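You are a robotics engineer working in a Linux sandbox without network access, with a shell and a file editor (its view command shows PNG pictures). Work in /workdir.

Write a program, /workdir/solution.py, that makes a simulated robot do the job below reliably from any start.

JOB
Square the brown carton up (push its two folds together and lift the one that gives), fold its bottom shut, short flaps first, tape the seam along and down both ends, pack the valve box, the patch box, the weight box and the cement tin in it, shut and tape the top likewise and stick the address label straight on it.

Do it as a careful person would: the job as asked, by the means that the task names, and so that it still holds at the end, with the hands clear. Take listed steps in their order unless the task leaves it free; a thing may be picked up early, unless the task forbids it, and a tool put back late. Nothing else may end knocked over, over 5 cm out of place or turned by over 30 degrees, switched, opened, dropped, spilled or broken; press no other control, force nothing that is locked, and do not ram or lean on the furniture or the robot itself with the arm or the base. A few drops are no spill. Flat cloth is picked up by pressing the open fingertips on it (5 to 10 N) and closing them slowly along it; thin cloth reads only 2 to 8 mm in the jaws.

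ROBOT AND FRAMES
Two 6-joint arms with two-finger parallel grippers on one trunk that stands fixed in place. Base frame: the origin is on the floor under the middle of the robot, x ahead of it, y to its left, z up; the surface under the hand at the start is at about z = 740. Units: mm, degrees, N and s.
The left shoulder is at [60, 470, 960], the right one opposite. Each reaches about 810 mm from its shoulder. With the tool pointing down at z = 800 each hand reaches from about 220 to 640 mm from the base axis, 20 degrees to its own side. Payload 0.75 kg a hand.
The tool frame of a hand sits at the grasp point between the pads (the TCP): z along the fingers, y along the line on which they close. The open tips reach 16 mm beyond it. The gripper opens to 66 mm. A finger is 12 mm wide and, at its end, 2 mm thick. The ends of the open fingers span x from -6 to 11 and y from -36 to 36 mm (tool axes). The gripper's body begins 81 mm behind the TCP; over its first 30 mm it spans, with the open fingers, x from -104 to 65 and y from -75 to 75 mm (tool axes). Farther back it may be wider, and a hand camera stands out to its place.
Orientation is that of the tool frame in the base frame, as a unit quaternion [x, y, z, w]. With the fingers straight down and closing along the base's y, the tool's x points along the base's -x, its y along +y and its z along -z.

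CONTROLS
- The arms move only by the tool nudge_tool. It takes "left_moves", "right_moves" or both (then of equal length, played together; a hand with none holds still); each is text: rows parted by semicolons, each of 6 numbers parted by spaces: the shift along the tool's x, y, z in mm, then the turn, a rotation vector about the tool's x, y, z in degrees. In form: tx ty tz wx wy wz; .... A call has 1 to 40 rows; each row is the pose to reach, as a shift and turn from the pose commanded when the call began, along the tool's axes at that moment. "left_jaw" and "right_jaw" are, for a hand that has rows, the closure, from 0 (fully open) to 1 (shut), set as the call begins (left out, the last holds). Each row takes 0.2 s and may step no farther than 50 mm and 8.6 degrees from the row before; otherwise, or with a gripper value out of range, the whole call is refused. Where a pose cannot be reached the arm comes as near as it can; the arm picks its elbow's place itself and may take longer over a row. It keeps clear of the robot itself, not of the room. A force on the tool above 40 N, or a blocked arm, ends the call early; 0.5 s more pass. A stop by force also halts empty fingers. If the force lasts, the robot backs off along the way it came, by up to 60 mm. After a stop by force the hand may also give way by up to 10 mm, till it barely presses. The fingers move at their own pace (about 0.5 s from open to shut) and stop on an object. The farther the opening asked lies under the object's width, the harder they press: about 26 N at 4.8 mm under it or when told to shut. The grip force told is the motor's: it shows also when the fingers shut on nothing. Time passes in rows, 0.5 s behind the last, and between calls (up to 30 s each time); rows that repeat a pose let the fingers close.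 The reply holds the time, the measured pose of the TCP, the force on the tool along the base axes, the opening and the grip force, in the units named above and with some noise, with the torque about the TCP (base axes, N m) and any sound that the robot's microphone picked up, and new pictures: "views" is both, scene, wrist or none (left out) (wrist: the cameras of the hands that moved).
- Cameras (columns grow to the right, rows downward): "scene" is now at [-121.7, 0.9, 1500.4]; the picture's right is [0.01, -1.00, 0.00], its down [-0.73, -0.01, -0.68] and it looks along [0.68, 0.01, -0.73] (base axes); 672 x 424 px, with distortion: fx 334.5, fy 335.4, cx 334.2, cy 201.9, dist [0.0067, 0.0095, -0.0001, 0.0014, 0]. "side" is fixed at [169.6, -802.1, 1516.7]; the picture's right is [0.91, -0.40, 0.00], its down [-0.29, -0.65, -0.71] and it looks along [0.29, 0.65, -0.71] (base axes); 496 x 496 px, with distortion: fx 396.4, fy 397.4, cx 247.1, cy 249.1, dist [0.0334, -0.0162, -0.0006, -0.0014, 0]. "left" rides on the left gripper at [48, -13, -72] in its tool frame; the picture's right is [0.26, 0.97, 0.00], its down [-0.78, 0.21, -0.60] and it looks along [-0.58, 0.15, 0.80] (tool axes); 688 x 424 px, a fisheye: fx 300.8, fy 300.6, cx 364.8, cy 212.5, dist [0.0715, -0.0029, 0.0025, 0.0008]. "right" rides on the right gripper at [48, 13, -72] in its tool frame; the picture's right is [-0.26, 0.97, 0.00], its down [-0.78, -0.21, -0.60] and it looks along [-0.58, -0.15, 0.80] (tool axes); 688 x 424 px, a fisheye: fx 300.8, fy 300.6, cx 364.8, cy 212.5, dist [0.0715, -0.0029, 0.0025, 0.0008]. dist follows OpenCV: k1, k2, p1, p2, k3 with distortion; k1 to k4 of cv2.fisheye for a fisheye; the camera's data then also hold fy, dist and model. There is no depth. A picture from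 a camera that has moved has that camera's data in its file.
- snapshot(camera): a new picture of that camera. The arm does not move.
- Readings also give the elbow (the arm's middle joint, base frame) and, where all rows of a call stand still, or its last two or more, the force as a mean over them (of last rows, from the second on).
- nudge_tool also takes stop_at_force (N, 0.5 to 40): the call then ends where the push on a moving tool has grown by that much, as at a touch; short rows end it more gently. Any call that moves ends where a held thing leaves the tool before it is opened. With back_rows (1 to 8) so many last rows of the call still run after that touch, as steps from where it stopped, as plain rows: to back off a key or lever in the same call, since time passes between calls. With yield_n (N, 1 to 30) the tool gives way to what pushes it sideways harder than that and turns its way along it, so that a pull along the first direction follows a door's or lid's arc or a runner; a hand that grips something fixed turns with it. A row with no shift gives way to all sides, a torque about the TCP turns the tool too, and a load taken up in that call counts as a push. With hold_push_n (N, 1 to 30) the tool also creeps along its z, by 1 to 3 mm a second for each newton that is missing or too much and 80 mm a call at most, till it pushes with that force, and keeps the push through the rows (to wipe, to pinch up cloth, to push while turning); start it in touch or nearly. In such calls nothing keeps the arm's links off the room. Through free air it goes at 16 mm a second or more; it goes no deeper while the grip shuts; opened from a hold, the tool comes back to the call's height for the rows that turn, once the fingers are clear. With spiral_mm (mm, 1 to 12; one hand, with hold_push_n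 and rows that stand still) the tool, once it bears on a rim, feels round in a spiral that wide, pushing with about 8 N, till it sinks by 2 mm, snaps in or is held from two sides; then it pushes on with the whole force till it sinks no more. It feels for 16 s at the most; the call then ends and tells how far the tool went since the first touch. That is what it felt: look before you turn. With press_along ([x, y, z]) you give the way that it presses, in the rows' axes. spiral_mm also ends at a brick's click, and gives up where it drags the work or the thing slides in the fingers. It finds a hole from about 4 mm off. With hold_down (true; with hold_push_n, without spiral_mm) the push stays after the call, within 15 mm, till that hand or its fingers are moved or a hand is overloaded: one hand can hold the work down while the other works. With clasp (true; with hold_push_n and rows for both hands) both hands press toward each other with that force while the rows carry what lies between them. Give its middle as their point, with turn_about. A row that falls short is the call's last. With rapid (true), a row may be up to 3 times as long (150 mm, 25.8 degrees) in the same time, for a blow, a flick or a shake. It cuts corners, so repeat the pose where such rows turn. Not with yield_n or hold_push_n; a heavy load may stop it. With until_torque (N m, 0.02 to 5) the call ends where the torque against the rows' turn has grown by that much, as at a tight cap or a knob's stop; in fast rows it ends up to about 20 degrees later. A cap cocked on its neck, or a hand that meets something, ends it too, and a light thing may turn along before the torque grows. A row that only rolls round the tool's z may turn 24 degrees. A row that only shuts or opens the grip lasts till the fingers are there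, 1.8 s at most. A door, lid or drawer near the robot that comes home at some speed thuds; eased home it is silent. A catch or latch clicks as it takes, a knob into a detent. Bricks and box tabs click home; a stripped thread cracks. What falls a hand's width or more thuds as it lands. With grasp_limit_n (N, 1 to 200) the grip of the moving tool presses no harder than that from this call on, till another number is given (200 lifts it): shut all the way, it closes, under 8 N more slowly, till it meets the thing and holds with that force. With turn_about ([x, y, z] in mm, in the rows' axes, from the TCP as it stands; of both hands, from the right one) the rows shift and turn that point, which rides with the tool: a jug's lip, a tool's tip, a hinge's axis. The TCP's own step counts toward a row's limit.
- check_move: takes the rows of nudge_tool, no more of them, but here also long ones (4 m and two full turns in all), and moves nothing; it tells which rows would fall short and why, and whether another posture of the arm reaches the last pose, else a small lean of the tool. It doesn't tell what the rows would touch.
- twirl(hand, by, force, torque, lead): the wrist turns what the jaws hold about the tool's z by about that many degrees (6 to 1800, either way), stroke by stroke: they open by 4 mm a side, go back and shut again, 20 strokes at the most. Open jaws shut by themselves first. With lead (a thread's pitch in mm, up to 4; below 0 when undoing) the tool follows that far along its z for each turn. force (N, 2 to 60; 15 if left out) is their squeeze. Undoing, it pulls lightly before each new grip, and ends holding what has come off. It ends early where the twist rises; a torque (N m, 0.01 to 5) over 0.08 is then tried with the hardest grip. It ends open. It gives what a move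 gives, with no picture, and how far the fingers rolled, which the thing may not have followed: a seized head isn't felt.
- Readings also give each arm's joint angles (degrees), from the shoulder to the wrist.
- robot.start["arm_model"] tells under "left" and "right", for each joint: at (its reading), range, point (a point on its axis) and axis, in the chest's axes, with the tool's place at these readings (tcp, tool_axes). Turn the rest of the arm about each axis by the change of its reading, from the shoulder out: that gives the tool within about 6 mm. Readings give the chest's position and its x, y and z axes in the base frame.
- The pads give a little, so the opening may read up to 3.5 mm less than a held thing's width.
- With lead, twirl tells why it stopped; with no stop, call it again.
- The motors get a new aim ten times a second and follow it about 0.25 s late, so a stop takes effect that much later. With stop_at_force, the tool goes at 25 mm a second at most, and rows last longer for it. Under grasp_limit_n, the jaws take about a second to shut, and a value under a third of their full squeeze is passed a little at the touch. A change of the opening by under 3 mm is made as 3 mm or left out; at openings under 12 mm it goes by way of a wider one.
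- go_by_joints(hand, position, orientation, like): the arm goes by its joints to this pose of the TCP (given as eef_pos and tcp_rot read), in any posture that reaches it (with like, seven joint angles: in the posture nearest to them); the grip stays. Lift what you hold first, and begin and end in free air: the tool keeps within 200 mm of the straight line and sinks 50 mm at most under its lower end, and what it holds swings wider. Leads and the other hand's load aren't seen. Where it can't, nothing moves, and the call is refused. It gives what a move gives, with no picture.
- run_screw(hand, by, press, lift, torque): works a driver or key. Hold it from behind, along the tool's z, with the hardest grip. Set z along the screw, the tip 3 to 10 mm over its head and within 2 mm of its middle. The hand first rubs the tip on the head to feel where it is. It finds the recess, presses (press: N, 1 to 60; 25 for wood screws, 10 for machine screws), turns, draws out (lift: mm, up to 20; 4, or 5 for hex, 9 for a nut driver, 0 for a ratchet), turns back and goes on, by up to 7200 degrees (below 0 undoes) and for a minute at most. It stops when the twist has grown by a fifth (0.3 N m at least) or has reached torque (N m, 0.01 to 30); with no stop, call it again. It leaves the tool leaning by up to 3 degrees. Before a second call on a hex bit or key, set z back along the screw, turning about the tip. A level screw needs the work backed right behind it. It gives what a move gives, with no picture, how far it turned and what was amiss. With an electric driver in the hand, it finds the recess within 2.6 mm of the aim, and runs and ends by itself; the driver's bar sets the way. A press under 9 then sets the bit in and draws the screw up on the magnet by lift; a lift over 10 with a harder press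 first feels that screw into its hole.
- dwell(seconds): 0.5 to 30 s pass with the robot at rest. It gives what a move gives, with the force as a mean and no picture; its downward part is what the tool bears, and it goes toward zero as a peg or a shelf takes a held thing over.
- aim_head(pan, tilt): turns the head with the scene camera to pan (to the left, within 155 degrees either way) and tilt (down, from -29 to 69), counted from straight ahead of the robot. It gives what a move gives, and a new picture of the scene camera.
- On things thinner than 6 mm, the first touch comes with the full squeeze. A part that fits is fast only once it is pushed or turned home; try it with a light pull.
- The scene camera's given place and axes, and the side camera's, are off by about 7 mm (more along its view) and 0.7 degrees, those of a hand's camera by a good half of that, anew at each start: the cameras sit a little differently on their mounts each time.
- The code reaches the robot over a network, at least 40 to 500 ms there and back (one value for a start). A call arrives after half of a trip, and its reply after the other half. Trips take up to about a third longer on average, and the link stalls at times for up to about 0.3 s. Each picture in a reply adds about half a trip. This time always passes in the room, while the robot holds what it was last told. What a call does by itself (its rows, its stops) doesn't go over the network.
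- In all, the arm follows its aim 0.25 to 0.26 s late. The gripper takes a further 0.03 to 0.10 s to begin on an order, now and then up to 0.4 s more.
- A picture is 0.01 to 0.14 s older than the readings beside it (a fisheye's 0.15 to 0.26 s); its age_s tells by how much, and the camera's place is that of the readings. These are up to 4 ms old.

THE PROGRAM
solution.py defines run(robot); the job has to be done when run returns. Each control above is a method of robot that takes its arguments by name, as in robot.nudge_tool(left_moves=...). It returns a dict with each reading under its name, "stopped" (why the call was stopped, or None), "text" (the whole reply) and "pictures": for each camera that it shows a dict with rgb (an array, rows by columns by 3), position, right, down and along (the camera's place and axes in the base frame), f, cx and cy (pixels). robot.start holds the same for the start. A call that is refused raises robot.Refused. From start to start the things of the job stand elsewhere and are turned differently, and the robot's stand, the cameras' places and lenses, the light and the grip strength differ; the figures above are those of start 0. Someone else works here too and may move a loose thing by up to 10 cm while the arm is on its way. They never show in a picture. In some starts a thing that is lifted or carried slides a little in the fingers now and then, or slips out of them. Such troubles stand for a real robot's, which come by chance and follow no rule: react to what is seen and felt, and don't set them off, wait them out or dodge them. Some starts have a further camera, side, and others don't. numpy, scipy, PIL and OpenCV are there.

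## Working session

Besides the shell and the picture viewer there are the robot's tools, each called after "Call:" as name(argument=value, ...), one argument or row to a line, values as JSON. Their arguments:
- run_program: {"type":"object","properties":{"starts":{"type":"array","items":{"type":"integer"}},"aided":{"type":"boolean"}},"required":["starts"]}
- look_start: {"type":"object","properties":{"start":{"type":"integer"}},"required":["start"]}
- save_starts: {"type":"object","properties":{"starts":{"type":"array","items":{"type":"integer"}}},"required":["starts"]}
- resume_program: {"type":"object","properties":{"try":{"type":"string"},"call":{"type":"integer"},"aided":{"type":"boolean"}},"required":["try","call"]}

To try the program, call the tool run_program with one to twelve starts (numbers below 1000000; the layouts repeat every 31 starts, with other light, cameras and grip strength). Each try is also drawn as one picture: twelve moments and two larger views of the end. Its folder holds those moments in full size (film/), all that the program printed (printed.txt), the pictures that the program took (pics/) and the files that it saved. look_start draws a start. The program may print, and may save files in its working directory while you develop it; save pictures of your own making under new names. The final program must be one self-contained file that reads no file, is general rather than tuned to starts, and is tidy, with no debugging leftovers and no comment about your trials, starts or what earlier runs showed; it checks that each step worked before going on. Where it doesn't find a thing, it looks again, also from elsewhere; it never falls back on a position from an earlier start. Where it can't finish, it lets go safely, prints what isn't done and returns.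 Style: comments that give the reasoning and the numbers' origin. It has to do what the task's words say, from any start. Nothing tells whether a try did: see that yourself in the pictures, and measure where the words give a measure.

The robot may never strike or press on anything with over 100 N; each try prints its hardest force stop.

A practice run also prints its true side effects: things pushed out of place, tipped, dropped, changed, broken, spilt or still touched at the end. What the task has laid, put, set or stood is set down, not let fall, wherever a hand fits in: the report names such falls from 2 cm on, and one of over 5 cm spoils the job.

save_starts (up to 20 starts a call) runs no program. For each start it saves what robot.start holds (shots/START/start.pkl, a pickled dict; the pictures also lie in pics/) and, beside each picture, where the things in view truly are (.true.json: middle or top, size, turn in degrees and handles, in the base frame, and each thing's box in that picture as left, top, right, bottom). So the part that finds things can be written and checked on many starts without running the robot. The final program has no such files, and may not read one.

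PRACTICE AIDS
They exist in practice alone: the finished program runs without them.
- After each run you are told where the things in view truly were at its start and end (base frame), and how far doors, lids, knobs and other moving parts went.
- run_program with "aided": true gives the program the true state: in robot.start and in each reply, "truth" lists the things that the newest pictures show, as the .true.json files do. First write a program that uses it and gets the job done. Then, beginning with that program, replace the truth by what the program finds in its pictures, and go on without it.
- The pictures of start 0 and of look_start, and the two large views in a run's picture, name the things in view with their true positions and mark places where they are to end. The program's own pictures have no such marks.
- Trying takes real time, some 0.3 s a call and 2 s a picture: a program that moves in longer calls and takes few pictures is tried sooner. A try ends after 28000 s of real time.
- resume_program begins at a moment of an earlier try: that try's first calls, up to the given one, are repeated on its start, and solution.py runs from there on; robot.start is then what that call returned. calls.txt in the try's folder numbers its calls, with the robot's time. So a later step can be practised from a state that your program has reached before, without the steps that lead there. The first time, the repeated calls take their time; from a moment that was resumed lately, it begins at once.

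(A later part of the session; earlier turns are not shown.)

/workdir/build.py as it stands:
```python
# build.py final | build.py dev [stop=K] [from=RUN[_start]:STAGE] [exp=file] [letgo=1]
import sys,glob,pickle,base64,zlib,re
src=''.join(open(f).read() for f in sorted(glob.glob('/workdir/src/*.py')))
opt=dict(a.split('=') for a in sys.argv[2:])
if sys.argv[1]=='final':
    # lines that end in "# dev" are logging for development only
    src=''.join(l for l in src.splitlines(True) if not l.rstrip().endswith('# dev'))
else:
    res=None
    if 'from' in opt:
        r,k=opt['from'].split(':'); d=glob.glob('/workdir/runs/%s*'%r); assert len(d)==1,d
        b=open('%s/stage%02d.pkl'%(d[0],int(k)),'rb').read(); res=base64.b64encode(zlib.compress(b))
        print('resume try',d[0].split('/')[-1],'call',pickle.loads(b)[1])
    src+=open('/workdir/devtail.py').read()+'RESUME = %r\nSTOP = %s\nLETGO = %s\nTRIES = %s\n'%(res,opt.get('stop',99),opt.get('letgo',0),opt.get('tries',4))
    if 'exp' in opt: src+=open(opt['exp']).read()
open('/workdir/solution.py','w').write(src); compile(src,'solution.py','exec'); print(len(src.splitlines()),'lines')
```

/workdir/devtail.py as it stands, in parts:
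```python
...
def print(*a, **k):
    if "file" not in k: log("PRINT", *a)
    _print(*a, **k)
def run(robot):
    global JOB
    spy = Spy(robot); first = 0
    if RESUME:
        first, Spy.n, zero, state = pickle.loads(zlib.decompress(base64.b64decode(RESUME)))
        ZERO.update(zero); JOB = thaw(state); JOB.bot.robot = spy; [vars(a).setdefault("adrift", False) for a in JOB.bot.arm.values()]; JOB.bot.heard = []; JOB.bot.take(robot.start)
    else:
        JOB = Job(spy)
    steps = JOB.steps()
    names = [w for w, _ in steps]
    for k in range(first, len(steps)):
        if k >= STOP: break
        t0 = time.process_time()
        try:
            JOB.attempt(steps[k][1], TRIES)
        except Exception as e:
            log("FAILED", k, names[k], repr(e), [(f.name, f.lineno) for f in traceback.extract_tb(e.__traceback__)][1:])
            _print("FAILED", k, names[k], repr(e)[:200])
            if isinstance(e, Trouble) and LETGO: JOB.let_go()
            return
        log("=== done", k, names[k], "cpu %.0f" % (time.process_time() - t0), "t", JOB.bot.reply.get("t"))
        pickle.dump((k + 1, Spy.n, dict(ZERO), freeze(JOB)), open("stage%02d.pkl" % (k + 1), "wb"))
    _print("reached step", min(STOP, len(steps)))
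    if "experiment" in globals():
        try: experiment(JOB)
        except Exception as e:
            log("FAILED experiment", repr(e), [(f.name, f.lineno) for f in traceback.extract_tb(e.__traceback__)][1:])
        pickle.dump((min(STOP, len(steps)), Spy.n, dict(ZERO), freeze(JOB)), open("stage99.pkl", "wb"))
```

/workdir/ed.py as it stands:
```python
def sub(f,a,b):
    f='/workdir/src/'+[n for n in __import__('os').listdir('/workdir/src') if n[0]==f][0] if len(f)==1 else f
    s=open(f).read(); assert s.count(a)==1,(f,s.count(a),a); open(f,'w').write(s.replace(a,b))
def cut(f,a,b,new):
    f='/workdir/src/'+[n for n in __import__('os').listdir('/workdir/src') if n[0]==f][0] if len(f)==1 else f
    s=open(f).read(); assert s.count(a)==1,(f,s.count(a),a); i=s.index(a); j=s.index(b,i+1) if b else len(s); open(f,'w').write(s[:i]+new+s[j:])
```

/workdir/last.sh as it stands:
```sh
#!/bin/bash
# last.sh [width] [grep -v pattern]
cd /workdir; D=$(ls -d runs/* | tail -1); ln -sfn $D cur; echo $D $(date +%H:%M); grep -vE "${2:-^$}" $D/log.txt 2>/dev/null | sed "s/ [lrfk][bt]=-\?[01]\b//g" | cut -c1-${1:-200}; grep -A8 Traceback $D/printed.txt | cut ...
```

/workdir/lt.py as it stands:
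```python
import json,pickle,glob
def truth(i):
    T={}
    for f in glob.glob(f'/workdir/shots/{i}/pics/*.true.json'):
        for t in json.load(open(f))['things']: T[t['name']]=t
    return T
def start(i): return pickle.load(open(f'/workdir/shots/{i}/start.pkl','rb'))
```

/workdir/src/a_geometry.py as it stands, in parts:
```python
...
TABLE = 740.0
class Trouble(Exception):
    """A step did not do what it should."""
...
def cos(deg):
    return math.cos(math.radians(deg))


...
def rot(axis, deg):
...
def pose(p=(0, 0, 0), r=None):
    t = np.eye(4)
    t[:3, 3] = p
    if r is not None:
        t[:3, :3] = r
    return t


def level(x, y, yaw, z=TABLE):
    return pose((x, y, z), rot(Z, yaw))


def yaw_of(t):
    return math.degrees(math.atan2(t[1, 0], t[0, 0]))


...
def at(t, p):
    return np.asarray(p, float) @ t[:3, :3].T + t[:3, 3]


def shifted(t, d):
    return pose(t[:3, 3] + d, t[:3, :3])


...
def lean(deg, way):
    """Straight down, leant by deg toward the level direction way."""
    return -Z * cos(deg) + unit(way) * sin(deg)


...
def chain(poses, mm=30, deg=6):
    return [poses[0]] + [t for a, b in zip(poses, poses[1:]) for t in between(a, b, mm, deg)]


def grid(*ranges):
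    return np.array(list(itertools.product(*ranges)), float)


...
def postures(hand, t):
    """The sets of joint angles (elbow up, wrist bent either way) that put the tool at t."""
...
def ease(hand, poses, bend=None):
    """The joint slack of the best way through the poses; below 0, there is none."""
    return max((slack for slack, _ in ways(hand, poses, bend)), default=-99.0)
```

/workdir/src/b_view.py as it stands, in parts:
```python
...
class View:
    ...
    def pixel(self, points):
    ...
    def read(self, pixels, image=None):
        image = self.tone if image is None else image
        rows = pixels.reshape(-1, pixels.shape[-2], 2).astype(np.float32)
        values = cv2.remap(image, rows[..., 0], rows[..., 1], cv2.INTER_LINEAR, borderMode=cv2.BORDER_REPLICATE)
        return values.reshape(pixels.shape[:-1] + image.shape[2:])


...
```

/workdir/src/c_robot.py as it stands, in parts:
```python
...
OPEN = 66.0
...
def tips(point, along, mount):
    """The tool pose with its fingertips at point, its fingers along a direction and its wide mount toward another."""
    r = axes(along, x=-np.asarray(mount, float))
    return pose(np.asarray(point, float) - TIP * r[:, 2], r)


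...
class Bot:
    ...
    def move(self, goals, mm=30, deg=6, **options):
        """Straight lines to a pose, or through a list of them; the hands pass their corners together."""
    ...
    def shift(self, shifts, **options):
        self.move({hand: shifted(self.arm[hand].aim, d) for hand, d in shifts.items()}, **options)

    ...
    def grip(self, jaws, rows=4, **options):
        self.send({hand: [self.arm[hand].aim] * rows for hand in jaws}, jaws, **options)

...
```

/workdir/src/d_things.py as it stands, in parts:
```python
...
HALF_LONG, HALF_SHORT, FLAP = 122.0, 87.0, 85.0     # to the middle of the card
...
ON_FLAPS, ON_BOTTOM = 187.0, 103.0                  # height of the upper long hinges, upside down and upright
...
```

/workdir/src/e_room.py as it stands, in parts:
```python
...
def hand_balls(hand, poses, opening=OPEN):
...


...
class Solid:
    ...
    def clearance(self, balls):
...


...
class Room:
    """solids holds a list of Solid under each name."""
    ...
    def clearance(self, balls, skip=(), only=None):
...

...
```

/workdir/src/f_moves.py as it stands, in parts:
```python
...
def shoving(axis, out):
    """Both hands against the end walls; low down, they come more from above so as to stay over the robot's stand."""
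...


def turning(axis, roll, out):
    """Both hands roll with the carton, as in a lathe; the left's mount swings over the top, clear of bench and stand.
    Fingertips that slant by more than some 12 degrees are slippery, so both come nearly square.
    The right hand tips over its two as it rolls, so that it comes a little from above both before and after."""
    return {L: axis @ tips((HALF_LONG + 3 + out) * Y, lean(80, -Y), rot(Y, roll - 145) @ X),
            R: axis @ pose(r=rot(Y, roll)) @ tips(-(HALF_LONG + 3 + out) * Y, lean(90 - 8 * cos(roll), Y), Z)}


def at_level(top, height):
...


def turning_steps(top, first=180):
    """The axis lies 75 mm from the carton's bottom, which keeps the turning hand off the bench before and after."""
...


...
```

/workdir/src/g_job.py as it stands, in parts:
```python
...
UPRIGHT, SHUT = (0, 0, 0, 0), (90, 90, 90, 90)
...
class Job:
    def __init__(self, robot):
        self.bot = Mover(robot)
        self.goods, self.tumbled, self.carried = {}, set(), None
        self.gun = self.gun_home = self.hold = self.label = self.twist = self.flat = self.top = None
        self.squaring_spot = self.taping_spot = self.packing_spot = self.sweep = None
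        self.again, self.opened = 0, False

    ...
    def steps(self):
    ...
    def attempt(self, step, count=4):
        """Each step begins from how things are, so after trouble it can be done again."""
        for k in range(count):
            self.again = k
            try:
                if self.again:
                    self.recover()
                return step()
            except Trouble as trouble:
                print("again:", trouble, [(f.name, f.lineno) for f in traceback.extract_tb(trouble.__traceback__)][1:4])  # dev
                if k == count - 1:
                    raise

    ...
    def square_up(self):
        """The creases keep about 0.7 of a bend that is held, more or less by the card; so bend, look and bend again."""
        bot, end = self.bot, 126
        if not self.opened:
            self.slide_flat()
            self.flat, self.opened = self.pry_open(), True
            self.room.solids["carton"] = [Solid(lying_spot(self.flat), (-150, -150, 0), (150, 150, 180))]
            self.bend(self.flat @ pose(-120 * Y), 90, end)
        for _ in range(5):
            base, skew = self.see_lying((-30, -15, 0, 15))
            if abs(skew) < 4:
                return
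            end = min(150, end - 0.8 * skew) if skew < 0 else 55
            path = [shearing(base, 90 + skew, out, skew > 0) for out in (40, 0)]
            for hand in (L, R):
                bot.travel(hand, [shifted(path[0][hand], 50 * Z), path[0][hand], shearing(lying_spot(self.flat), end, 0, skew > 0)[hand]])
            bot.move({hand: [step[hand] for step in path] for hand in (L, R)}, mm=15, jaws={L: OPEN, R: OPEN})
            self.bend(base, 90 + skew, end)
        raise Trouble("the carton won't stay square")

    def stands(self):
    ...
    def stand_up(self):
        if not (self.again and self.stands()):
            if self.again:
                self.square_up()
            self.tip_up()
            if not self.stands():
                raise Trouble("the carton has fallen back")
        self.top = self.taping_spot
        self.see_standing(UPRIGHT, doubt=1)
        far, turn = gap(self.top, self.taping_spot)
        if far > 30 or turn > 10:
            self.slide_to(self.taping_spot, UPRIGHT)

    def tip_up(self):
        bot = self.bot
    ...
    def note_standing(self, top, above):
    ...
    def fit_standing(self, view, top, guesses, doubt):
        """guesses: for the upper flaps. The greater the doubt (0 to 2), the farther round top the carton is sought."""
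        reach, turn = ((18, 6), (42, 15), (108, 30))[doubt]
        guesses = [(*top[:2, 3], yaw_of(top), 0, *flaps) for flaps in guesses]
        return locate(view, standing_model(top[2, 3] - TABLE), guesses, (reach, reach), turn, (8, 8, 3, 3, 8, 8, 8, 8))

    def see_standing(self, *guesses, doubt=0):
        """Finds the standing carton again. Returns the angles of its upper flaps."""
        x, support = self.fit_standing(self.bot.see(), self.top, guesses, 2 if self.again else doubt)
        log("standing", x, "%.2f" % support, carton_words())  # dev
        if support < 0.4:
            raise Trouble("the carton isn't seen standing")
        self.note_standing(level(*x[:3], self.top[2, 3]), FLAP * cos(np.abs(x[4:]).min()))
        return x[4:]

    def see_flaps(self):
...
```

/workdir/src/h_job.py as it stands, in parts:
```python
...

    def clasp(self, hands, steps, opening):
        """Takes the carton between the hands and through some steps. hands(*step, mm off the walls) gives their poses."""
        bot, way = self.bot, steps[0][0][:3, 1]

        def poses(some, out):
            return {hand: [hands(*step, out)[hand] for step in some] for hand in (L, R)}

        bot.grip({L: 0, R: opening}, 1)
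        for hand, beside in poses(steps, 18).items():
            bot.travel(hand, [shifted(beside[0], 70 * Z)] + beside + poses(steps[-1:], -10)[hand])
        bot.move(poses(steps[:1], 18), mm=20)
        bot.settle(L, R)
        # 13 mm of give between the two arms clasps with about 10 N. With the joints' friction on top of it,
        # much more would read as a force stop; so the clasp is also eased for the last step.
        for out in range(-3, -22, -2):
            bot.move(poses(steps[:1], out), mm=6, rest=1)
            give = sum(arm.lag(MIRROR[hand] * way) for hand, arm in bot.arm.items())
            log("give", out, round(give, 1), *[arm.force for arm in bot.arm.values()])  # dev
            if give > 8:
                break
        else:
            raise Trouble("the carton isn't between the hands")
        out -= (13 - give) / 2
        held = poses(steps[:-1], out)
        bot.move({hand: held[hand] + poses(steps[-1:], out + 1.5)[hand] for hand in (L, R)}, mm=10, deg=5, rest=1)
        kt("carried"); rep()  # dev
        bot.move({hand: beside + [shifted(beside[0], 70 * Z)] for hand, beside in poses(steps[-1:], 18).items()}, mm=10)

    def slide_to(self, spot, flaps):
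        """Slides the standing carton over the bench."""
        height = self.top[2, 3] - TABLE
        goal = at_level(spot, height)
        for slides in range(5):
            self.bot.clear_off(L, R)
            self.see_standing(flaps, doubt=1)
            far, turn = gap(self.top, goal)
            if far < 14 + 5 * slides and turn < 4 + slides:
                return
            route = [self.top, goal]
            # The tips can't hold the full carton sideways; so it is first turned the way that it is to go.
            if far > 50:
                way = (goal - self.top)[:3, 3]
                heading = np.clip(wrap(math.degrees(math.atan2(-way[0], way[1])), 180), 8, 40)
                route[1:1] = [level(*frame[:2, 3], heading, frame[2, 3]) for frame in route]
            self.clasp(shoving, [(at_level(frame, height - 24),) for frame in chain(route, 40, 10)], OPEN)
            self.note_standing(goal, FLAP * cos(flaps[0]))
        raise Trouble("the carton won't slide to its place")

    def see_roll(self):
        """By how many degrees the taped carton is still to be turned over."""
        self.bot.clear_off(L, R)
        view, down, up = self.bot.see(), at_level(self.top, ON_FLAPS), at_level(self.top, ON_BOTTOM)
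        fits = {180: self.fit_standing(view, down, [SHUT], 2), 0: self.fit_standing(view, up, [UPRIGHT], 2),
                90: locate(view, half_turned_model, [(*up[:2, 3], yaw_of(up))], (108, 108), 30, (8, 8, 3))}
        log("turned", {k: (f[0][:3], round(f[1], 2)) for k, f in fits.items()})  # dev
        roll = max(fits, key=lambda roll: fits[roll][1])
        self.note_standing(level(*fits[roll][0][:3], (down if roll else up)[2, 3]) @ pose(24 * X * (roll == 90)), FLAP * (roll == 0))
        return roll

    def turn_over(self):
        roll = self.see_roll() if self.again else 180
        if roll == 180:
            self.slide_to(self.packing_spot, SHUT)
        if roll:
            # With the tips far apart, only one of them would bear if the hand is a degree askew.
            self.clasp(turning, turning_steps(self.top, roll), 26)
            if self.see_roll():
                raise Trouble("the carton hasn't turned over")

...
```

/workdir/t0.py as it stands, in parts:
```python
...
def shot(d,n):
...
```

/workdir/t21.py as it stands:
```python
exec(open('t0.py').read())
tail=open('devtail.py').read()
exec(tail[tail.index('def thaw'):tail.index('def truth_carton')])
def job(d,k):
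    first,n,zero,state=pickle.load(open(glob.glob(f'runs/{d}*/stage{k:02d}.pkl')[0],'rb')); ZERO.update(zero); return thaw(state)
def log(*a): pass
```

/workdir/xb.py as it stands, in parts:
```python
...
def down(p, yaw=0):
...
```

```bash
cd /workdir; for d in runs/07[1-5]* runs/09[0679]*; do echo -n "${d#runs/}: "; grep -E " (lying|bent [0-9]+|up|standing|short) " $d/log.txt | grep " th " | head -12 | sed -E 's/^#[0-9]+ (lying|bent [0-9]+|up|standing|short).* th ([0-9]+).*/\1=\2/' | tr '\n' ' '; echo; done | grep "="; cat > /tmp/t.py <<'E'
exec(open('t21.py').read())
import re
for d in ('099_start1','099_start2','099_start4'):
    lines=open(f'runs/{d}/log.txt').read().split('\n')
    a=next(i for i,l in enumerate(lines) if 'done 8 ' in l); b=next(i for i,l in enumerate(lines) if 'done 9 ' in l)
    for l in lines[a:b+1]:
        m=re.match(r'#(\d+) (standing|turned).*?\[\s*([-\d.]+)[ ,]+([-\d.]+)[ ,]+([-\d.]+)',l)
        if m:
            v=shot(d,int(m[1])); top=level(*map(float,m.groups()[2:]),TABLE+ON_FLAPS)
            t=v.read(v.pixel(at(top,grid((-65,-45,45,65),np.linspace(-90,90,9),[2]))))
            print(d[4:],m[1],m[2],'%.2f %.2f'%(Job.fit_standing(None,v,top,[SHUT],2)[1],Job.fit_standing(None,v,at_level(top,ON_BOTTOM),[UPRIGHT],2)[1]),'std %.2f mean %.2f'%(t[:,2].std(),t[:,2].mean()))
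E
python3 /tmp/t.py
```

```text
072_start0: up=86 lying=73 
073_start0: lying=73 bent 135=135 lying=81 bent 135=135 lying=93 
074_start0: bent 126=133 lying=92 
075_start0: up=94 standing=94 
090_start0: bent 126=134 lying=94 up=95 standing=95 short=90 standing=90 standing=89 standing=89 standing=89 standing=90 standing=90 standing=90 
096_start13: bent 126=127 lying=81 bent 132=135 lying=94 up=86 
096_start4: bent 126=132 lying=90 up=91 standing=91 short=90 standing=89 standing=89 
099_start1: bent 126=133 lying=92 up=90 standing=90 short=90 standing=90 standing=90 standing=90 standing=90 standing=90 standing=90 short=90 
099_start2: bent 126=132 lying=91 up=86 standing=86 short=88 standing=88 standing=89 standing=89 standing=89 standing=89 standing=90 short=89 
099_start4: bent 126=132 lying=90 up=90 standing=90 short=89 standing=89 standing=89 standing=89 standing=89 standing=89 
099_start8: bent 126=126 lying=80 bent 134=135 lying=94 bent 55=48 lying=74 bent 67=54 lying=68 bent 84=62 bent 105=109 lying=94 up=76 
start1 257 standing 0.51 0.43 std 0.06 mean 0.36
start1 273 standing 0.55 0.44 std 0.06 mean 0.38
start1 291 turned 0.46 0.59 std 0.20 mean -0.11
start2 267 standing 0.53 0.45 std 0.04 mean 0.35
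start2 282 standing 0.53 0.47 std 0.04 mean 0.36
start2 301 turned 0.57 0.62 std 0.45 mean -0.38
start4 295 standing 0.52 0.42 std 0.03 mean 0.31
start4 311 standing 0.53 0.50 std 0.03 mean 0.31
start4 326 turned 0.56 0.61 std 0.30 mean -0.37
```

```bash
cd /workdir; sed -n '/^def tube/,/^def half_turned/p' src/d_things.py | head -60
```

```text
def tube(frame, depth, skew, flaps):
    """Lines and panels of the opened carton. The frame is in the middle of one opening, with y along the seam and
    z out of the carton. flaps: how far the flaps at +y, -y, +x and -x are folded in; skew: degrees off square."""
    wide = (HALF_SHORT + 1) * vec(cos(skew), sin(skew), 0)
    long = (HALF_LONG + 1) * Y
    lines, panels = [], []
    for out, along, drop, angle in zip((long, -long, wide, -wide), (wide, wide, long, long), (SHORT_DROP, SHORT_DROP, 0, 0), flaps):
        inward = -unit(out - along * (out @ along) / (along @ along))
        hinge, foot, side = out - drop * Z, out - (depth - drop * (depth > 150)) * Z, along - 3 * unit(along)
        tip = hinge + FLAP * (Z * cos(angle) + inward * sin(angle))
        panels += [(foot - along, foot + along, hinge + along, hinge - along), (hinge - side, hinge + side, tip + side, tip - side)]
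        lines += [(foot - along, foot + along)] + outline_of(panels[-1])
    lines += [(i * long + j * wide - depth * Z, i * long + j * wide) for i in (1, -1) for j in (1, -1)]
    return at(frame, np.array(lines)), at(frame, np.array(panels))


def standing_model(height):
    """x: place and yaw, skew, and the four upper flaps."""
    return lambda x: tube(level(*x[:3], TABLE + height), height, x[3], x[4:])


def lying_frame(x):
    """The frame of the opening that faces the robot, for a carton on its side. x: place, yaw and skew."""
    return level(*x[:3], TABLE + 2 + HALF_SHORT * cos(x[3])) @ pose(-51 * X, rot(Y, -90))


def half_turned_model(x):
```

```bash
cd /workdir; cat > /tmp/k.py <<'E'
exec(open('t0.py').read())
room=Room()
for spot in ((360,-160,40),(378,-182,40),(405,-182,40),(345,-55,18)):
  axis=level(*spot,TABLE+ON_FLAPS-24)
  for h,m in ((R,-1),(L,1)):
   for ln in (78,68):
    out=[]
    for tw in (-20,-10,0,10,20):
      t=axis@pose(m*(HALF_LONG+3)*Y,rot(Z,tw))@tips((0,0,0),lean(ln,-m*Y),Z)
      out.append((round(ease(h,[t])),[round(q[4]) for q in postures(h,t)][:1],round(room.clearance(hand_balls(h,[t])))))
    print(spot,h,ln,str(out).replace('[','').replace(']',''))
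E
python3 /tmp/k.py
```

```text
(360, -160, 40) right 78 (31, 94, 229), (24, 102, 233), (16, 110, 237), (7, 119, 241), (-2, 128, 246)
(360, -160, 40) right 68 (36, 88, 230), (30, 96, 234), (21, 105, 238), (13, 113, 242), (4, 122, 247)
(360, -160, 40) left 78 (37, 43, 45), (38, 44, 34), (40, 47, 27), (37, 51, 23), (34, 58, 22)
(360, -160, 40) left 68 (21, 27, 56), (22, 28, 48), (27, 33, 43), (34, 40, 40), (38, 49, 40)
(378, -182, 40) right 78 (28, 97, 247), (21, 105, 250), (12, 114, 254), (3, 123, 259), (-99, , 264)
(378, -182, 40) right 68 (33, 91, 248), (26, 100, 251), (18, 108, 255), (9, 117, 259), (-1, 127, 264)
(378, -182, 40) left 78 (34, 40, 59), (34, 40, 47), (37, 43, 37), (34, 48, 30), (31, 55, 26)
(378, -182, 40) left 68 (17, 23, 69), (18, 24, 58), (24, 30, 50), (32, 38, 45), (34, 47, 42)
(405, -182, 40) right 78 (24, 99, 273), (18, 108, 277), (9, 117, 281), (-2, 128, 285), (-99, , 290)
(405, -182, 40) right 68 (29, 93, 274), (23, 102, 278), (14, 112, 281), (4, 122, 286), (-99, , 290)
(405, -182, 40) left 78 (33, 39, 77), (33, 39, 70), (35, 41, 58), (33, 46, 46), (30, 53, 38)
(405, -182, 40) left 68 (17, 23, 91), (16, 22, 78), (21, 27, 67), (29, 35, 60), (33, 44, 54)
(345, -55, 18) right 78 (34, 71, 141), (30, 77, 158), (34, 83, 174), (33, 90, 178), (28, 98, 182)
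(345, -55, 18) right 68 (44, 61, 152), (38, 69, 167), (41, 76, 176), (38, 84, 179), (33, 92, 183)
(345, -55, 18) left 78 (42, 63, 88), (45, 59, 77), (41, 57, 70), (39, 56, 57), (39, 56, 46)
(345, -55, 18) left 68 (45, 51, 101), (38, 44, 93), (34, 40, 78), (31, 37, 66), (32, 38, 57)
```

```bash
cd /workdir; python3 - <<'E'
from ed import *
sub('f','''def turning(axis, roll, out):''','''def truing(axis, twist, out):
    """The left hand's two tips lie across an end wall and twist it; the right hand holds against them."""
    return {L: axis @ pose((HALF_LONG + 3 + out) * Y, rot(Z, twist)) @ tips((0, 0, 0), lean(78, -Y), Z), R: shoving(axis, out)[R]}


def turning(axis, roll, out):''')
sub('h','def clasp(self, hands, steps, opening):','def clasp(self, hands, steps, jaws):')
sub('h','bot.grip({L: 0, R: opening}, 1)','bot.grip(jaws, 1)')
sub('h','chain(route, 40, 10)], OPEN)','chain(route, 40, 10)], {L: 0, R: OPEN})')
sub('h','turning_steps(self.top, roll), 26)','turning_steps(self.top, roll), {L: 0, R: 26})')
sub('h','''        bot.move({hand: beside + [shifted(beside[0], 70 * Z)] for hand, beside in poses(steps[-1:], 18).items()}, mm=10)
''','''        bot.move(poses(steps[-1:], 18), mm=5)
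        bot.shift({L: 70 * Z, R: 70 * Z}, mm=12)

    def true_up(self):
        """The standing carton may have sheared, and its flaps would then jam. It is held for 5 s some way past square."""
        for k in range(5):
            if abs(self.skew) < 5 + k / 2:
                return
            past = np.clip(-(0.3 + 0.2 * k) * self.skew, -15, 15)
            self.clasp(truing, [(at_level(self.top, ON_FLAPS - 24), twist) for twist in [self.skew] + [past] * 25 + [0]], {L: OPEN, R: 0})
            self.see_flaps()
        raise Trouble("the carton won't stand square")
''')
sub('h','''        log("turned", {k''','''        # Both ways up have the same outline; but the shut end is evenly lit (its log brightness spreads by 0.03 to
        # 0.06), while the open one is not (0.2 to 0.45).
        even = view.read(view.pixel(at(level(*fits[0][0][:3], down[2, 3]), grid((-65, -45, 45, 65), range(-90, 91, 20), [0]))))[:, 2].std() < 0.12
        log("turned", even, {k''')
sub('h','roll = max(fits, key=lambda roll: fits[roll][1])','roll = max(fits, key=lambda roll: fits[roll][1] - 0.08 * (roll == (0 if even else 180)))')
sub('g','''        self.note_standing(level(*x[:3], self.top[2, 3]), FLAP * cos(np.abs(x[4:]).min()))
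''','''        self.note_standing(level(*x[:3], self.top[2, 3]), FLAP * cos(np.abs(x[4:]).min()))
        self.skew = x[3]
''')
sub('g','self.again, self.opened = 0, False','self.again, self.opened, self.skew = 0, False, 0.0')
sub('g','''            self.slide_to(self.taping_spot, UPRIGHT)

    def tip_up''','''            self.slide_to(self.taping_spot, UPRIGHT)

    def tip_up''')
sub('g','''        if self.again:
            self.see_flaps()
        arcs =''','''        if self.again:
            self.see_flaps()
        if self.top[2, 3] > TABLE + ON_BOTTOM + 1:
            self.true_up()
        arcs =''')
sub('g','''        guesses = [(*top[:2, 3], yaw_of(top), 0, *flaps) for flaps in guesses]''','''        guesses = [(*top[:2, 3], yaw_of(top), skew, *flaps) for flaps in guesses for skew in ((0,), (0, -12), (0, -15, -30))[doubt]]''')
sub('g','''            if abs(skew) < 4:
                return
            end = min(150, end - 0.8 * skew) if skew < 0 else 55
''','''            # Friction in the creases holds the walls anywhere within some degrees; that is put right once it stands.
            if -5 < skew < 10:
                return
            end = min(140, max(end, 110) - 0.8 * skew) if skew < 0 else 75
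''')
E
sed -i 's/JOB.bot.robot = spy;/JOB.bot.robot = spy; vars(JOB).setdefault("skew", -13.7);/' devtail.py
python3 build.py dev from=099_start8:5 stop=7
```

```text
resume try 099_start8 call 175
2597 lines
```

Call:
resume_program(
  try="099_start8",
  call=175,
  aided=true,
)

```text
start 8: the program ran to its end; ended at 612 s after 66 calls; force stops 0; side effects: depot carton back bottom is still touched; depot carton front bottom is still touched; picture: runs/103_start8/film.png
truly, at the start (base frame, mm): brown carton middle [393.0, -13.0, 742.0], turned -90.0 degrees; valve box middle [305.0, 192.0, 761.0], turned -29.0 degrees; brown carton inside top [349.0, -13.0, 828.0], turned -90.0 degrees; patch box middle [346.0, 364.0, 756.0], turned -57.0 degrees; weight box middle [446.0, 322.0, 757.0], turned -13.0 degrees; cement tin middle [467.0, 173.0, 766.0], turned -117.0 degrees; address label middle [568.0, 277.0, 815.0], turned -107.0 degrees; brown carton left wall middle [394.0, 22.0, 749.0], turned to 2.0 degrees (shut 90.0, open 0.0); brown carton left bottom flap middle [304.0, 23.0, 749.0], turned to 0.0 degrees (shut 90.0, open 0.0); brown carton front bottom flap middle [300.0, -12.0, 742.0], turned to 0.0 degrees (shut 90.0, open 0.0); brown carton left top flap middle [484.0, 21.0, 749.0], turned to 0.0 degrees (shut 90.0, open 0.0); brown carton front top flap middle [487.0, -14.0, 742.0], turned to 0.0 degrees (shut 90.0, open 0.0); brown carton back wall middle [392.0, -183.0, 752.0], turned to 178.0 degrees (shut 90.0, open 0.0); brown carton back bottom flap middle [298.0, -182.0, 752.0], turned to 0.0 degrees (shut 90.0, open 0.0); spare tape roll middle [470.0, 450.0, 764.0], turned -90.0 degrees; brown carton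 back top flap middle [486.0, -184.0, 752.0], turned to 0.0 degrees (shut 90.0, open 0.0)
truly, at the end (base frame, mm): brown carton middle [302.0, -224.0, 876.0], turned -46.0 degrees; valve box middle [311.0, 270.0, 761.0], turned 0.0 degrees; brown carton inside top [365.0, -164.0, 921.0], turned -46.0 degrees; patch box middle [346.0, 364.0, 756.0], turned -57.0 degrees; weight box middle [446.0, 322.0, 757.0], turned -13.0 degrees; cement tin middle [467.0, 173.0, 766.0], turned -117.0 degrees; address label middle [568.0, 277.0, 815.0], turned -107.0 degrees; brown carton front bottom flap middle [333.0, -194.0, 927.0], turned to 90.3 degrees (shut 90.0, open 0.0); brown carton left bottom flap middle [311.0, -108.0, 923.0], turned to 90.0 degrees (shut 90.0, open 0.0); brown carton back bottom flap middle [397.0, -134.0, 927.0], turned to 90.3 degrees (shut 90.0, open 0.0); brown carton right bottom flap middle [420.0, -221.0, 923.0], turned to 90.0 degrees (shut 90.0, open 0.0); brown carton left wall middle [281.0, -76.0, 876.0], turned to 89.4 degrees (shut 90.0, open 0.0); brown carton back wall middle [429.0, -104.0, 876.0], turned to 90.6 degrees (shut 90.0, open 0.0); brown carton front top flap middle [303.0, -224.0, 783.0], turned to 0.3 degrees (shut 90.0, open 0.0); brown carton left top flap middle [281.0, -76.0, 787.0], turned to 0.0 degrees (shut 90.0, open 0.0); brown carton back top flap middle [427.0, -106.0, 783.0], turned to 2.4 degrees (shut 90.0, open 0.0)
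truly, parts that move: brown carton left wall turns from 90 (shut) to 0 (open) degrees: 2 at the start, 2 to 135 on the way, 89.4 at the end; brown carton left bottom flap turns from 90 (shut) to 0 (open) degrees: 0 at the start, 0 to 120.1 on the way, 90 at the end; brown carton front bottom flap turns from 90 (shut) to 0 (open) degrees: 0 at the start, 0 to 90.3 on the way, 90.3 at the end; brown carton left top flap turns from 90 (shut) to 0 (open) degrees: 0 at the start, 0 to 0 on the way, 0 at the end; brown carton front top flap turns from 90 (shut) to 0 (open) degrees: 0 at the start, -0.9 to 2.1 on the way, 0.3 at the end; brown carton back wall turns from 90 (shut) to 0 (open) degrees: 178 at the start, 45 to 178 on the way, 90.6 at the end; brown carton back bottom flap turns from 90 (shut) to 0 (open) degrees: 0 at the start, -1.8 to 90.3 on the way, 90.3 at the end; brown carton back top flap turns from 90 (shut) to 0 (open) degrees: 0 at the start, 0 to 3.8 on the way, 2.4 at the end
reached step 7
```

```bash
cd /workdir; ./last.sh 150 " [lr] at" | sed 's/  */ /g' | tail -26
```

```text
runs/103_start8 11:19
#183 give -3 2.9 [-7.9 17. 4.4] [16.8 -1.6 -6.5]
#184 give -5 6.8 [-9.6 18.9 5.3] [21.8 -3. -5.7]
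#185 give -7 10.5 [-11.6 20.5 5.6] [23.1 -4.2 -6.8]
#187 carried K [ 360.2 -164.8 877.7] yaw 40.7 l_z -0.02 h_z -1.00 th 89
#192 standing [ 361.8 -161.3 40.7 -2.1 1.9 -3.6 -1.1 1.8] 0.60 K [ 359.5 -163. 876. ] yaw 40.3 l_z 0.00 h_z -1.00 th 89
#198 short K [ 361.7 -163. 876.3] yaw 41.7 l_z -0.00 h_z -1.00 th 88 lb=118 rb=119
#203 standing [ 364.5 -162.8 42.1 -2.6 67. 74.2 -1.7 0.5] 0.64 K [ 361.8 -163. 876.1] yaw 41.7 l_z -0.00 h_z -1.00 th 88 lb=72 rb=73
#203 === done 5 fold the bottom's short flaps cpu 2 t None
#212 wedged K [ 363.5 -163.8 876.3] yaw 41.5 l_z -0.00 h_z -1.00 th 88 lb=96 rb=104
#216 55 K [ 362. -165. 876.5] yaw 42.5 l_z -0.00 h_z -1.00 th 88 lb=96 rb=105 kb=51
#220 80 K [ 361.2 -169.9 882.1] yaw 43.1 l_z -0.06 h_z -1.00 th 88 lb=88 rb=89 kb=76
#223 near K [ 367.7 -165.3 877.5] yaw 43.7 l_z -0.01 h_z -1.00 th 88 lb=89 fb=77 kb=77 kt=3
#226 over K [ 364. -168.6 877.7] yaw 43.2 l_z -0.01 h_z -1.00 th 89 lb=88 rb=89 fb=43 kb=77 ft=2
#230 hand over K [ 365.3 -164.5 876.3] yaw 44.0 l_z -0.00 h_z -1.00 th 89 lb=88 rb=88 fb=69 kb=71
#233 shut K [ 366.8 -162.9 876.3] yaw 44.0 l_z 0.00 h_z -1.00 th 89 lb=90 rb=90 fb=90 kb=88 kt=3
#240 held K [ 366.8 -162.9 876.3] yaw 44.0 l_z 0.00 h_z -1.00 th 89 lb=90 rb=90 fb=90 kb=90 kt=3
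#241 seam hold [-6.7 9.6 8.2]
#241 === done 6 fold the bottom's long flaps cpu 1 t 611.5
```

```bash
cd /workdir; sed -i 's/ vars(JOB).setdefault("skew", -13.7);/ vars(JOB).setdefault("skew", 0);/' devtail.py; python3 dry.py 0 2 | cut -c1-200; python3 build.py dev letgo=1 tries=3
```

```text
(look: the label isn't seen on its feeder ) 0 calls 424 worst (0, 'left', ['fold_long', 'move']) 8s
2 calls 416 worst (0, 'left', ['fold_long', 'move']) 9s
2597 lines
```

Call:
run_program(
  starts=[2,4,13,17],
  aided=true,
)

```text
start 2: the program ran to its end; ended at 1483 s after 701 calls; force stops 1, the hardest at 40 N; side effects: none; picture: runs/104_start2/film.png
truly, at the start (base frame, mm): valve box middle [321.0, 35.0, 761.0], turned 91.0 degrees; brown carton inside top [409.0, -172.0, 828.0], turned -82.0 degrees; patch box middle [338.0, 226.0, 756.0], turned -124.0 degrees; weight box middle [455.0, 152.0, 757.0], turned -18.0 degrees; cement tin middle [490.0, 10.0, 766.0], turned -89.0 degrees; address label middle [554.0, 140.0, 815.0], turned -92.0 degrees; brown carton front bottom flap middle [360.0, -179.0, 742.0], turned to 0.0 degrees (shut 90.0, open 0.0); brown carton back bottom flap middle [384.0, -347.0, 752.0], turned to 0.0 degrees (shut 90.0, open 0.0); brown carton left bottom flap middle [360.0, -144.0, 749.0], turned to 0.0 degrees (shut 90.0, open 0.0); brown carton back wall middle [477.0, -335.0, 752.0], turned to 178.0 degrees (shut 90.0, open 0.0); brown carton left wall middle [449.0, -132.0, 749.0], turned to 2.0 degrees (shut 90.0, open 0.0); brown carton front top flap middle [546.0, -154.0, 742.0], turned to 0.0 degrees (shut 90.0, open 0.0); brown carton back top flap middle [570.0, -322.0, 752.0], turned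 to 0.0 degrees (shut 90.0, open 0.0); brown carton left top flap middle [538.0, -119.0, 749.0], turned to 0.0 degrees (shut 90.0, open 0.0); red tape gun middle [432.0, -541.0, 769.0], turned 8.0 degrees; spare tape roll middle [470.0, 300.0, 764.0], turned -90.0 degrees
truly, at the end (base frame, mm): brown carton middle [401.0, -9.0, 792.0], turned -71.0 degrees; valve box middle [373.0, -66.0, 768.0], turned -75.0 degrees; brown carton inside top [319.0, -37.0, 748.0], turned -71.0 degrees; patch box middle [350.0, 20.0, 763.0], turned 111.0 degrees; weight box middle [275.0, -13.0, 764.0], turned -72.0 degrees; cement tin middle [301.0, -91.0, 773.0], turned -68.0 degrees; address label middle [554.0, 140.0, 815.0], turned -92.0 degrees; spare tape roll middle [470.0, 300.0, 764.0], turned -90.0 degrees
truly, parts that move: brown carton front bottom flap turns from 90 (shut) to 0 (open) degrees: 0 at the start, 0 to 90.3 on the way, 90 at the end; brown carton back bottom flap turns from 90 (shut) to 0 (open) degrees: 0 at the start, -0.2 to 90.3 on the way, 90 at the end; brown carton left bottom flap turns from 90 (shut) to 0 (open) degrees: 0 at the start, 0 to 111.7 on the way, 89.7 at the end; brown carton back wall turns from 90 (shut) to 0 (open) degrees: 178 at the start, 46.1 to 178 on the way, 90.4 at the end; brown carton left wall turns from 90 (shut) to 0 (open) degrees: 2 at the start, 2 to 133.9 on the way, 89.6 at the end; brown carton front top flap turns from 90 (shut) to 0 (open) degrees: 0 at the start, -1 to 90.3 on the way, 89.9 at the end; brown carton back top flap turns from 90 (shut) to 0 (open) degrees: 0 at the start, 0 to 90.3 on the way, 89.9 at the end; brown carton left top flap turns from 90 (shut) to 0 (open) degrees: 0 at the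 start, 0 to 116 on the way, 89.7 at the end
again: a move was stopped in row 2 (left hand): the force on the tool passed its limit at 40 N (the readings are from after the stop); the commanded pose is now the measured one [('pack', 2367), ('settle', 765), ('send', 741)]
again: the right hand has lost what it held [('lay_tape', 2218), ('take_gun', 2156), ('move', 752)]
again: the tape gun isn't seen in the hand [('lay_tape', 2235), ('tape_wall', 2199), ('hover', 2194)]
again: the right arm can't reach [ 437. -379.  978.] [('lay_tape', 2221), ('travel', 1191)]
FAILED 17 tape the top Trouble("the right arm can't reach [ 437. -379.  978.]")

start 4: the program ran to its end; ended at 1403 s after 632 calls; force stops 0; side effects: none; picture: runs/104_start4/film.png
truly, at the start (base frame, mm): brown carton middle [471.0, -230.0, 742.0], turned -68.0 degrees; valve box middle [324.0, -5.0, 761.0], turned -23.0 degrees; brown carton inside top [430.0, -247.0, 828.0], turned -68.0 degrees; patch box middle [563.0, 131.0, 756.0], turned -5.0 degrees; weight box middle [349.0, 192.0, 757.0], turned 113.0 degrees; cement tin middle [453.0, 40.0, 766.0], turned 85.0 degrees; address label middle [570.0, 14.0, 815.0], turned -121.0 degrees; brown carton left bottom flap middle [375.0, -231.0, 749.0], turned to 0.0 degrees (shut 90.0, open 0.0); brown carton front bottom flap middle [384.0, -265.0, 742.0], turned to 0.0 degrees (shut 90.0, open 0.0); brown carton left wall middle [458.0, -198.0, 749.0], turned to 2.0 degrees (shut 90.0, open 0.0); brown carton left top flap middle [542.0, -164.0, 749.0], turned to 0.0 degrees (shut 90.0, open 0.0); brown carton front top flap middle [558.0, -195.0, 742.0], turned to 0.0 degrees (shut 90.0, open 0.0); brown carton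 back bottom flap middle [448.0, -423.0, 752.0], turned to 0.0 degrees (shut 90.0, open 0.0); brown carton back wall middle [535.0, -388.0, 752.0], turned to 178.0 degrees (shut 90.0, open 0.0); label feeder middle [592.0, 1.0, 777.0], turned -121.0 degrees; brown carton back top flap middle [622.0, -353.0, 752.0], turned to 0.0 degrees (shut 90.0, open 0.0)
truly, at the end (base frame, mm): brown carton middle [462.0, -125.0, 792.0], turned -51.0 degrees; valve box middle [452.0, -196.0, 768.0], turned -54.0 degrees; brown carton inside top [394.0, -179.0, 748.0], turned -51.0 degrees; patch box middle [395.0, -117.0, 763.0], turned -46.0 degrees; weight box middle [340.0, -167.0, 764.0], turned 127.0 degrees; cement tin middle [396.0, -244.0, 773.0], turned 116.0 degrees; address label middle [427.0, -157.0, 845.0], turned -141.0 degrees; brown carton right top flap middle [443.0, -242.0, 839.0], turned to 90.0 degrees (shut 90.0, open 0.0); brown carton back top flap middle [361.0, -208.0, 843.0], turned to 90.2 degrees (shut 90.0, open 0.0); brown carton front top flap middle [428.0, -152.0, 843.0], turned to 90.3 degrees (shut 90.0, open 0.0); brown carton right wall middle [471.0, -275.0, 792.0], turned to 89.2 degrees (shut 90.0, open 0.0)
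truly, parts that move: brown carton left bottom flap turns from 90 (shut) to 0 (open) degrees: 0 at the start, 0 to 111.3 on the way, 89.7 at the end; brown carton front bottom flap turns from 90 (shut) to 0 (open) degrees: 0 at the start, 0 to 90.3 on the way, 90 at the end; brown carton left wall turns from 90 (shut) to 0 (open) degrees: 2 at the start, 2 to 133.4 on the way, 89.2 at the end; brown carton left top flap turns from 90 (shut) to 0 (open) degrees: 0 at the start, 0 to 111 on the way, 90 at the end; brown carton front top flap turns from 90 (shut) to 0 (open) degrees: 0 at the start, -1.3 to 90.3 on the way, 90.3 at the end; brown carton back bottom flap turns from 90 (shut) to 0 (open) degrees: 0 at the start, -2.4 to 90.3 on the way, 90 at the end; brown carton back wall turns from 90 (shut) to 0 (open) degrees: 178 at the start, 46.6 to 178 on the way, 90.8 at the end; brown carton back top flap turns from 90 (shut) to 0 (open) degrees: 0 at the start, -1.6 to 90.3 on the way, 90.2 at the end
again: the patch box isn't in the jaws [('make_room', 1805), ('take', 1772)]
again: the left hand has lost what it held [('pack', 2363), ('take', 1775), ('move', 752)]
reached step 21

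start 13: the program ran to its end; ended at 1655 s after 713 calls; force stops 0; side effects: none; picture: runs/104_start13/film.png
truly, at the start (base frame, mm): brown carton middle [464.0, -140.0, 742.0], turned -74.0 degrees; valve box middle [385.0, 56.0, 761.0], turned 6.0 degrees; brown carton inside top [421.0, -152.0, 828.0], turned -74.0 degrees; patch box middle [348.0, 145.0, 756.0], turned -147.0 degrees; weight box middle [456.0, 179.0, 757.0], turned -136.0 degrees; cement tin middle [481.0, 59.0, 766.0], turned -95.0 degrees; address label middle [607.0, 96.0, 815.0], turned -101.0 degrees; brown carton left bottom flap middle [368.0, -131.0, 749.0], turned to 0.0 degrees (shut 90.0, open 0.0); brown carton front bottom flap middle [374.0, -166.0, 742.0], turned to 0.0 degrees (shut 90.0, open 0.0); spare tape roll middle [520.0, 300.0, 764.0], turned -90.0 degrees; brown carton left wall middle [455.0, -107.0, 749.0], turned to 2.0 degrees (shut 90.0, open 0.0); label feeder middle [632.0, 91.0, 777.0], turned -101.0 degrees; brown carton left top flap middle [542.0, -83.0, 749.0], turned to 0.0 degrees (shut 90.0, open 0.0); brown carton back bottom flap middle [419.0, -329.0, 752.0], turned to 0.0 degrees (shut 90.0, open 0.0); brown carton front top flap middle [555.0, -115.0, 742.0], turned to 0.0 degrees (shut 90.0, open 0.0); brown carton back wall middle [510.0, -304.0, 752.0], turned to 178.0 degrees (shut 90.0, open 0.0)
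truly, at the end (base frame, mm): brown carton middle [475.0, -126.0, 792.0], turned -52.0 degrees; valve box middle [475.0, -197.0, 768.0], turned -62.0 degrees; brown carton inside top [407.0, -180.0, 748.0], turned -52.0 degrees; patch box middle [413.0, -122.0, 763.0], turned 130.0 degrees; weight box middle [351.0, -175.0, 764.0], turned 128.0 degrees; cement tin middle [413.0, -244.0, 773.0], turned -76.0 degrees; address label middle [444.0, -161.0, 845.0], turned -142.0 degrees; brown carton right top flap middle [456.0, -243.0, 839.0], turned to 90.0 degrees (shut 90.0, open 0.0); brown carton back top flap middle [375.0, -210.0, 843.0], turned to 90.2 degrees (shut 90.0, open 0.0); brown carton front top flap middle [441.0, -153.0, 843.0], turned to 90.3 degrees (shut 90.0, open 0.0); brown carton right wall middle [484.0, -277.0, 792.0], turned to 88.7 degrees (shut 90.0, open 0.0)
truly, parts that move: brown carton left bottom flap turns from 90 (shut) to 0 (open) degrees: 0 at the start, 0 to 116 on the way, 89.7 at the end; brown carton front bottom flap turns from 90 (shut) to 0 (open) degrees: 0 at the start, 0 to 90.3 on the way, 90 at the end; brown carton left wall turns from 90 (shut) to 0 (open) degrees: 2 at the start, 2 to 135 on the way, 88.7 at the end; brown carton left top flap turns from 90 (shut) to 0 (open) degrees: 0 at the start, 0 to 119 on the way, 90 at the end; brown carton back bottom flap turns from 90 (shut) to 0 (open) degrees: 0 at the start, -1.2 to 90.3 on the way, 90 at the end; brown carton front top flap turns from 90 (shut) to 0 (open) degrees: 0 at the start, -1.1 to 90.3 on the way, 90.3 at the end; brown carton back wall turns from 90 (shut) to 0 (open) degrees: 178 at the start, 45 to 178 on the way, 91.3 at the end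; brown carton back top flap turns from 90 (shut) to 0 (open) degrees: 0 at the start, 0 to 90.3 on the way, 90.2 at the end
again: the right arm fell short [('lay_tape', 2235), ('tape_wall', 2203), ('press_roller', 2187)]
reached step 21

start 17: the program ran to its end; ended at 1550 s after 756 calls; force stops 0; side effects: none; picture: runs/104_start17/film.png
truly, at the start (base frame, mm): brown carton middle [390.0, -215.0, 742.0], turned -90.0 degrees; valve box middle [311.0, -38.0, 761.0], turned -73.0 degrees; brown carton inside top [345.0, -215.0, 828.0], turned -90.0 degrees; patch box middle [297.0, 122.0, 756.0], turned 121.0 degrees; weight box middle [468.0, 155.0, 757.0], turned -7.0 degrees; cement tin middle [388.0, -56.0, 766.0], turned -10.0 degrees; address label middle [505.0, 30.0, 815.0], turned -90.0 degrees; brown carton back wall middle [390.0, -385.0, 752.0], turned to 178.0 degrees (shut 90.0, open 0.0); brown carton back top flap middle [484.0, -385.0, 752.0], turned to 0.0 degrees (shut 90.0, open 0.0); brown carton front top flap middle [484.0, -215.0, 742.0], turned to 0.0 degrees (shut 90.0, open 0.0); brown carton left wall middle [390.0, -180.0, 749.0], turned to 2.0 degrees (shut 90.0, open 0.0); brown carton left top flap middle [480.0, -180.0, 749.0], turned to 0.0 degrees (shut 90.0, open 0.0); brown carton right wall middle [390.0, -420.0, 745.0], turned to 2.0 degrees (shut 90.0, open 0.0); label feeder middle [531.0, 30.0, 777.0], turned -90.0 degrees; brown carton right top flap middle [480.0, -420.0, 745.0], turned to -0.0 degrees (shut 90.0, open 0.0); brown carton back bottom flap middle [296.0, -385.0, 752.0], turned to 0.0 degrees (shut 90.0, open 0.0)
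truly, at the end (base frame, mm): brown carton middle [463.0, -138.0, 792.0], turned -54.0 degrees; valve box middle [461.0, -207.0, 768.0], turned -58.0 degrees; brown carton inside top [393.0, -190.0, 748.0], turned -54.0 degrees; patch box middle [403.0, -137.0, 763.0], turned -53.0 degrees; weight box middle [348.0, -189.0, 764.0], turned -52.0 degrees; cement tin middle [394.0, -254.0, 773.0], turned -37.0 degrees; address label middle [505.0, 30.0, 815.0], turned -90.0 degrees; brown carton right top flap middle [441.0, -256.0, 839.0], turned to 90.0 degrees (shut 90.0, open 0.0); brown carton back top flap middle [361.0, -219.0, 843.0], turned to 90.2 degrees (shut 90.0, open 0.0); brown carton front top flap middle [429.0, -164.0, 843.0], turned to 90.3 degrees (shut 90.0, open 0.0); brown carton right wall middle [467.0, -290.0, 792.0], turned to 88.4 degrees (shut 90.0, open 0.0)
truly, parts that move: brown carton back wall turns from 90 (shut) to 0 (open) degrees: 178 at the start, 45.5 to 178 on the way, 91.6 at the end; brown carton back top flap turns from 90 (shut) to 0 (open) degrees: 0 at the start, 0 to 90.3 on the way, 90.2 at the end; brown carton front top flap turns from 90 (shut) to 0 (open) degrees: 0 at the start, -0.9 to 90.3 on the way, 90.3 at the end; brown carton left wall turns from 90 (shut) to 0 (open) degrees: 2 at the start, 2 to 134.5 on the way, 88.4 at the end; brown carton left top flap turns from 90 (shut) to 0 (open) degrees: 0 at the start, 0 to 111 on the way, 90 at the end; brown carton right wall turns from 90 (shut) to 0 (open) degrees: 2 at the start, 2 to 134.5 on the way, 88.4 at the end; brown carton right top flap turns from 90 (shut) to 0 (open) degrees: -0 at the start, -0.1 to 116.7 on the way, 90 at the end; brown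 carton back bottom flap turns from 90 (shut) to 0 (open) degrees: 0 at the start, -0.5 to 90.3 on the way, 90 at the end
again: the right arm fell short [('lay_tape', 2235), ('tape_wall', 2203), ('press_roller', 2187)]
again: the right arm fell short [('lay_tape', 2235), ('tape_wall', 2203), ('press_roller', 2187)]
again: the right arm fell short [('lay_tape', 2235), ('tape_wall', 2203), ('press_roller', 2187)]
FAILED 17 tape the top Trouble('the right arm fell short')
```

```bash
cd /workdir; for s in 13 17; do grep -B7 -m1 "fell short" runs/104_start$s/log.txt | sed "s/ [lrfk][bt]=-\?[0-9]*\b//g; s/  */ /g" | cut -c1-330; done
```

```text
#542 [146. 20. 55.] lag [-2.7 1.5 -5. ] 21.8
#543 [146. -6. 12.] lag [-2.2 -1. -4.5] 21.8
#546 held [ 47.4 -0.2 -199.7 -11.1] 0.81 w 21.8 roller [ -3.8 148.5 -11.2]
#548 [135. -6. 12.] lag [ 1. 1. -6.1] 21.8
#549 nudge_tool heard: rip
#549 [132.5 -6. 12. ] lag [ 0.1 3.1 -4.2] 21.8 rip
#550 nudge_tool right hand out of reach, approached as far as the arm can: row 6 (row 6: the arm would meet the robot's body; short by 5.0 mm and 0.0 degrees)
#550 PRINT again: the right arm fell short [('lay_tape', 2235), ('tape_wall', 2203), ('press_roller', 2187)]
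#516 [146. -6. 12.] lag [-2.3 -1.5 -5.4] 22.0
#519 held [ 50.2 -0.1 -196.4 -8.3] 0.72 w 22.0 roller [ -1.6 146.1 -9.8]
#521 [135. -6. 12.] lag [ 1. 1.8 -4.1] 22.0
#522 [132.5 -6. 12. ] lag [-0. 3.9 -3.2] 22.0
#523 nudge_tool heard: rip
#523 [130. -6. 12.] lag [-0.3 5.4 -1.9] 22.0 rip
#524 nudge_tool right hand out of reach, approached as far as the arm can: row 6 (row 6: the arm would meet the robot's body; short by 4.0 mm and 0.0 degrees) | heard: rip
#524 PRINT again: the right arm fell short [('lay_tape', 2235), ('tape_wall', 2203), ('press_roller', 2187)]
```

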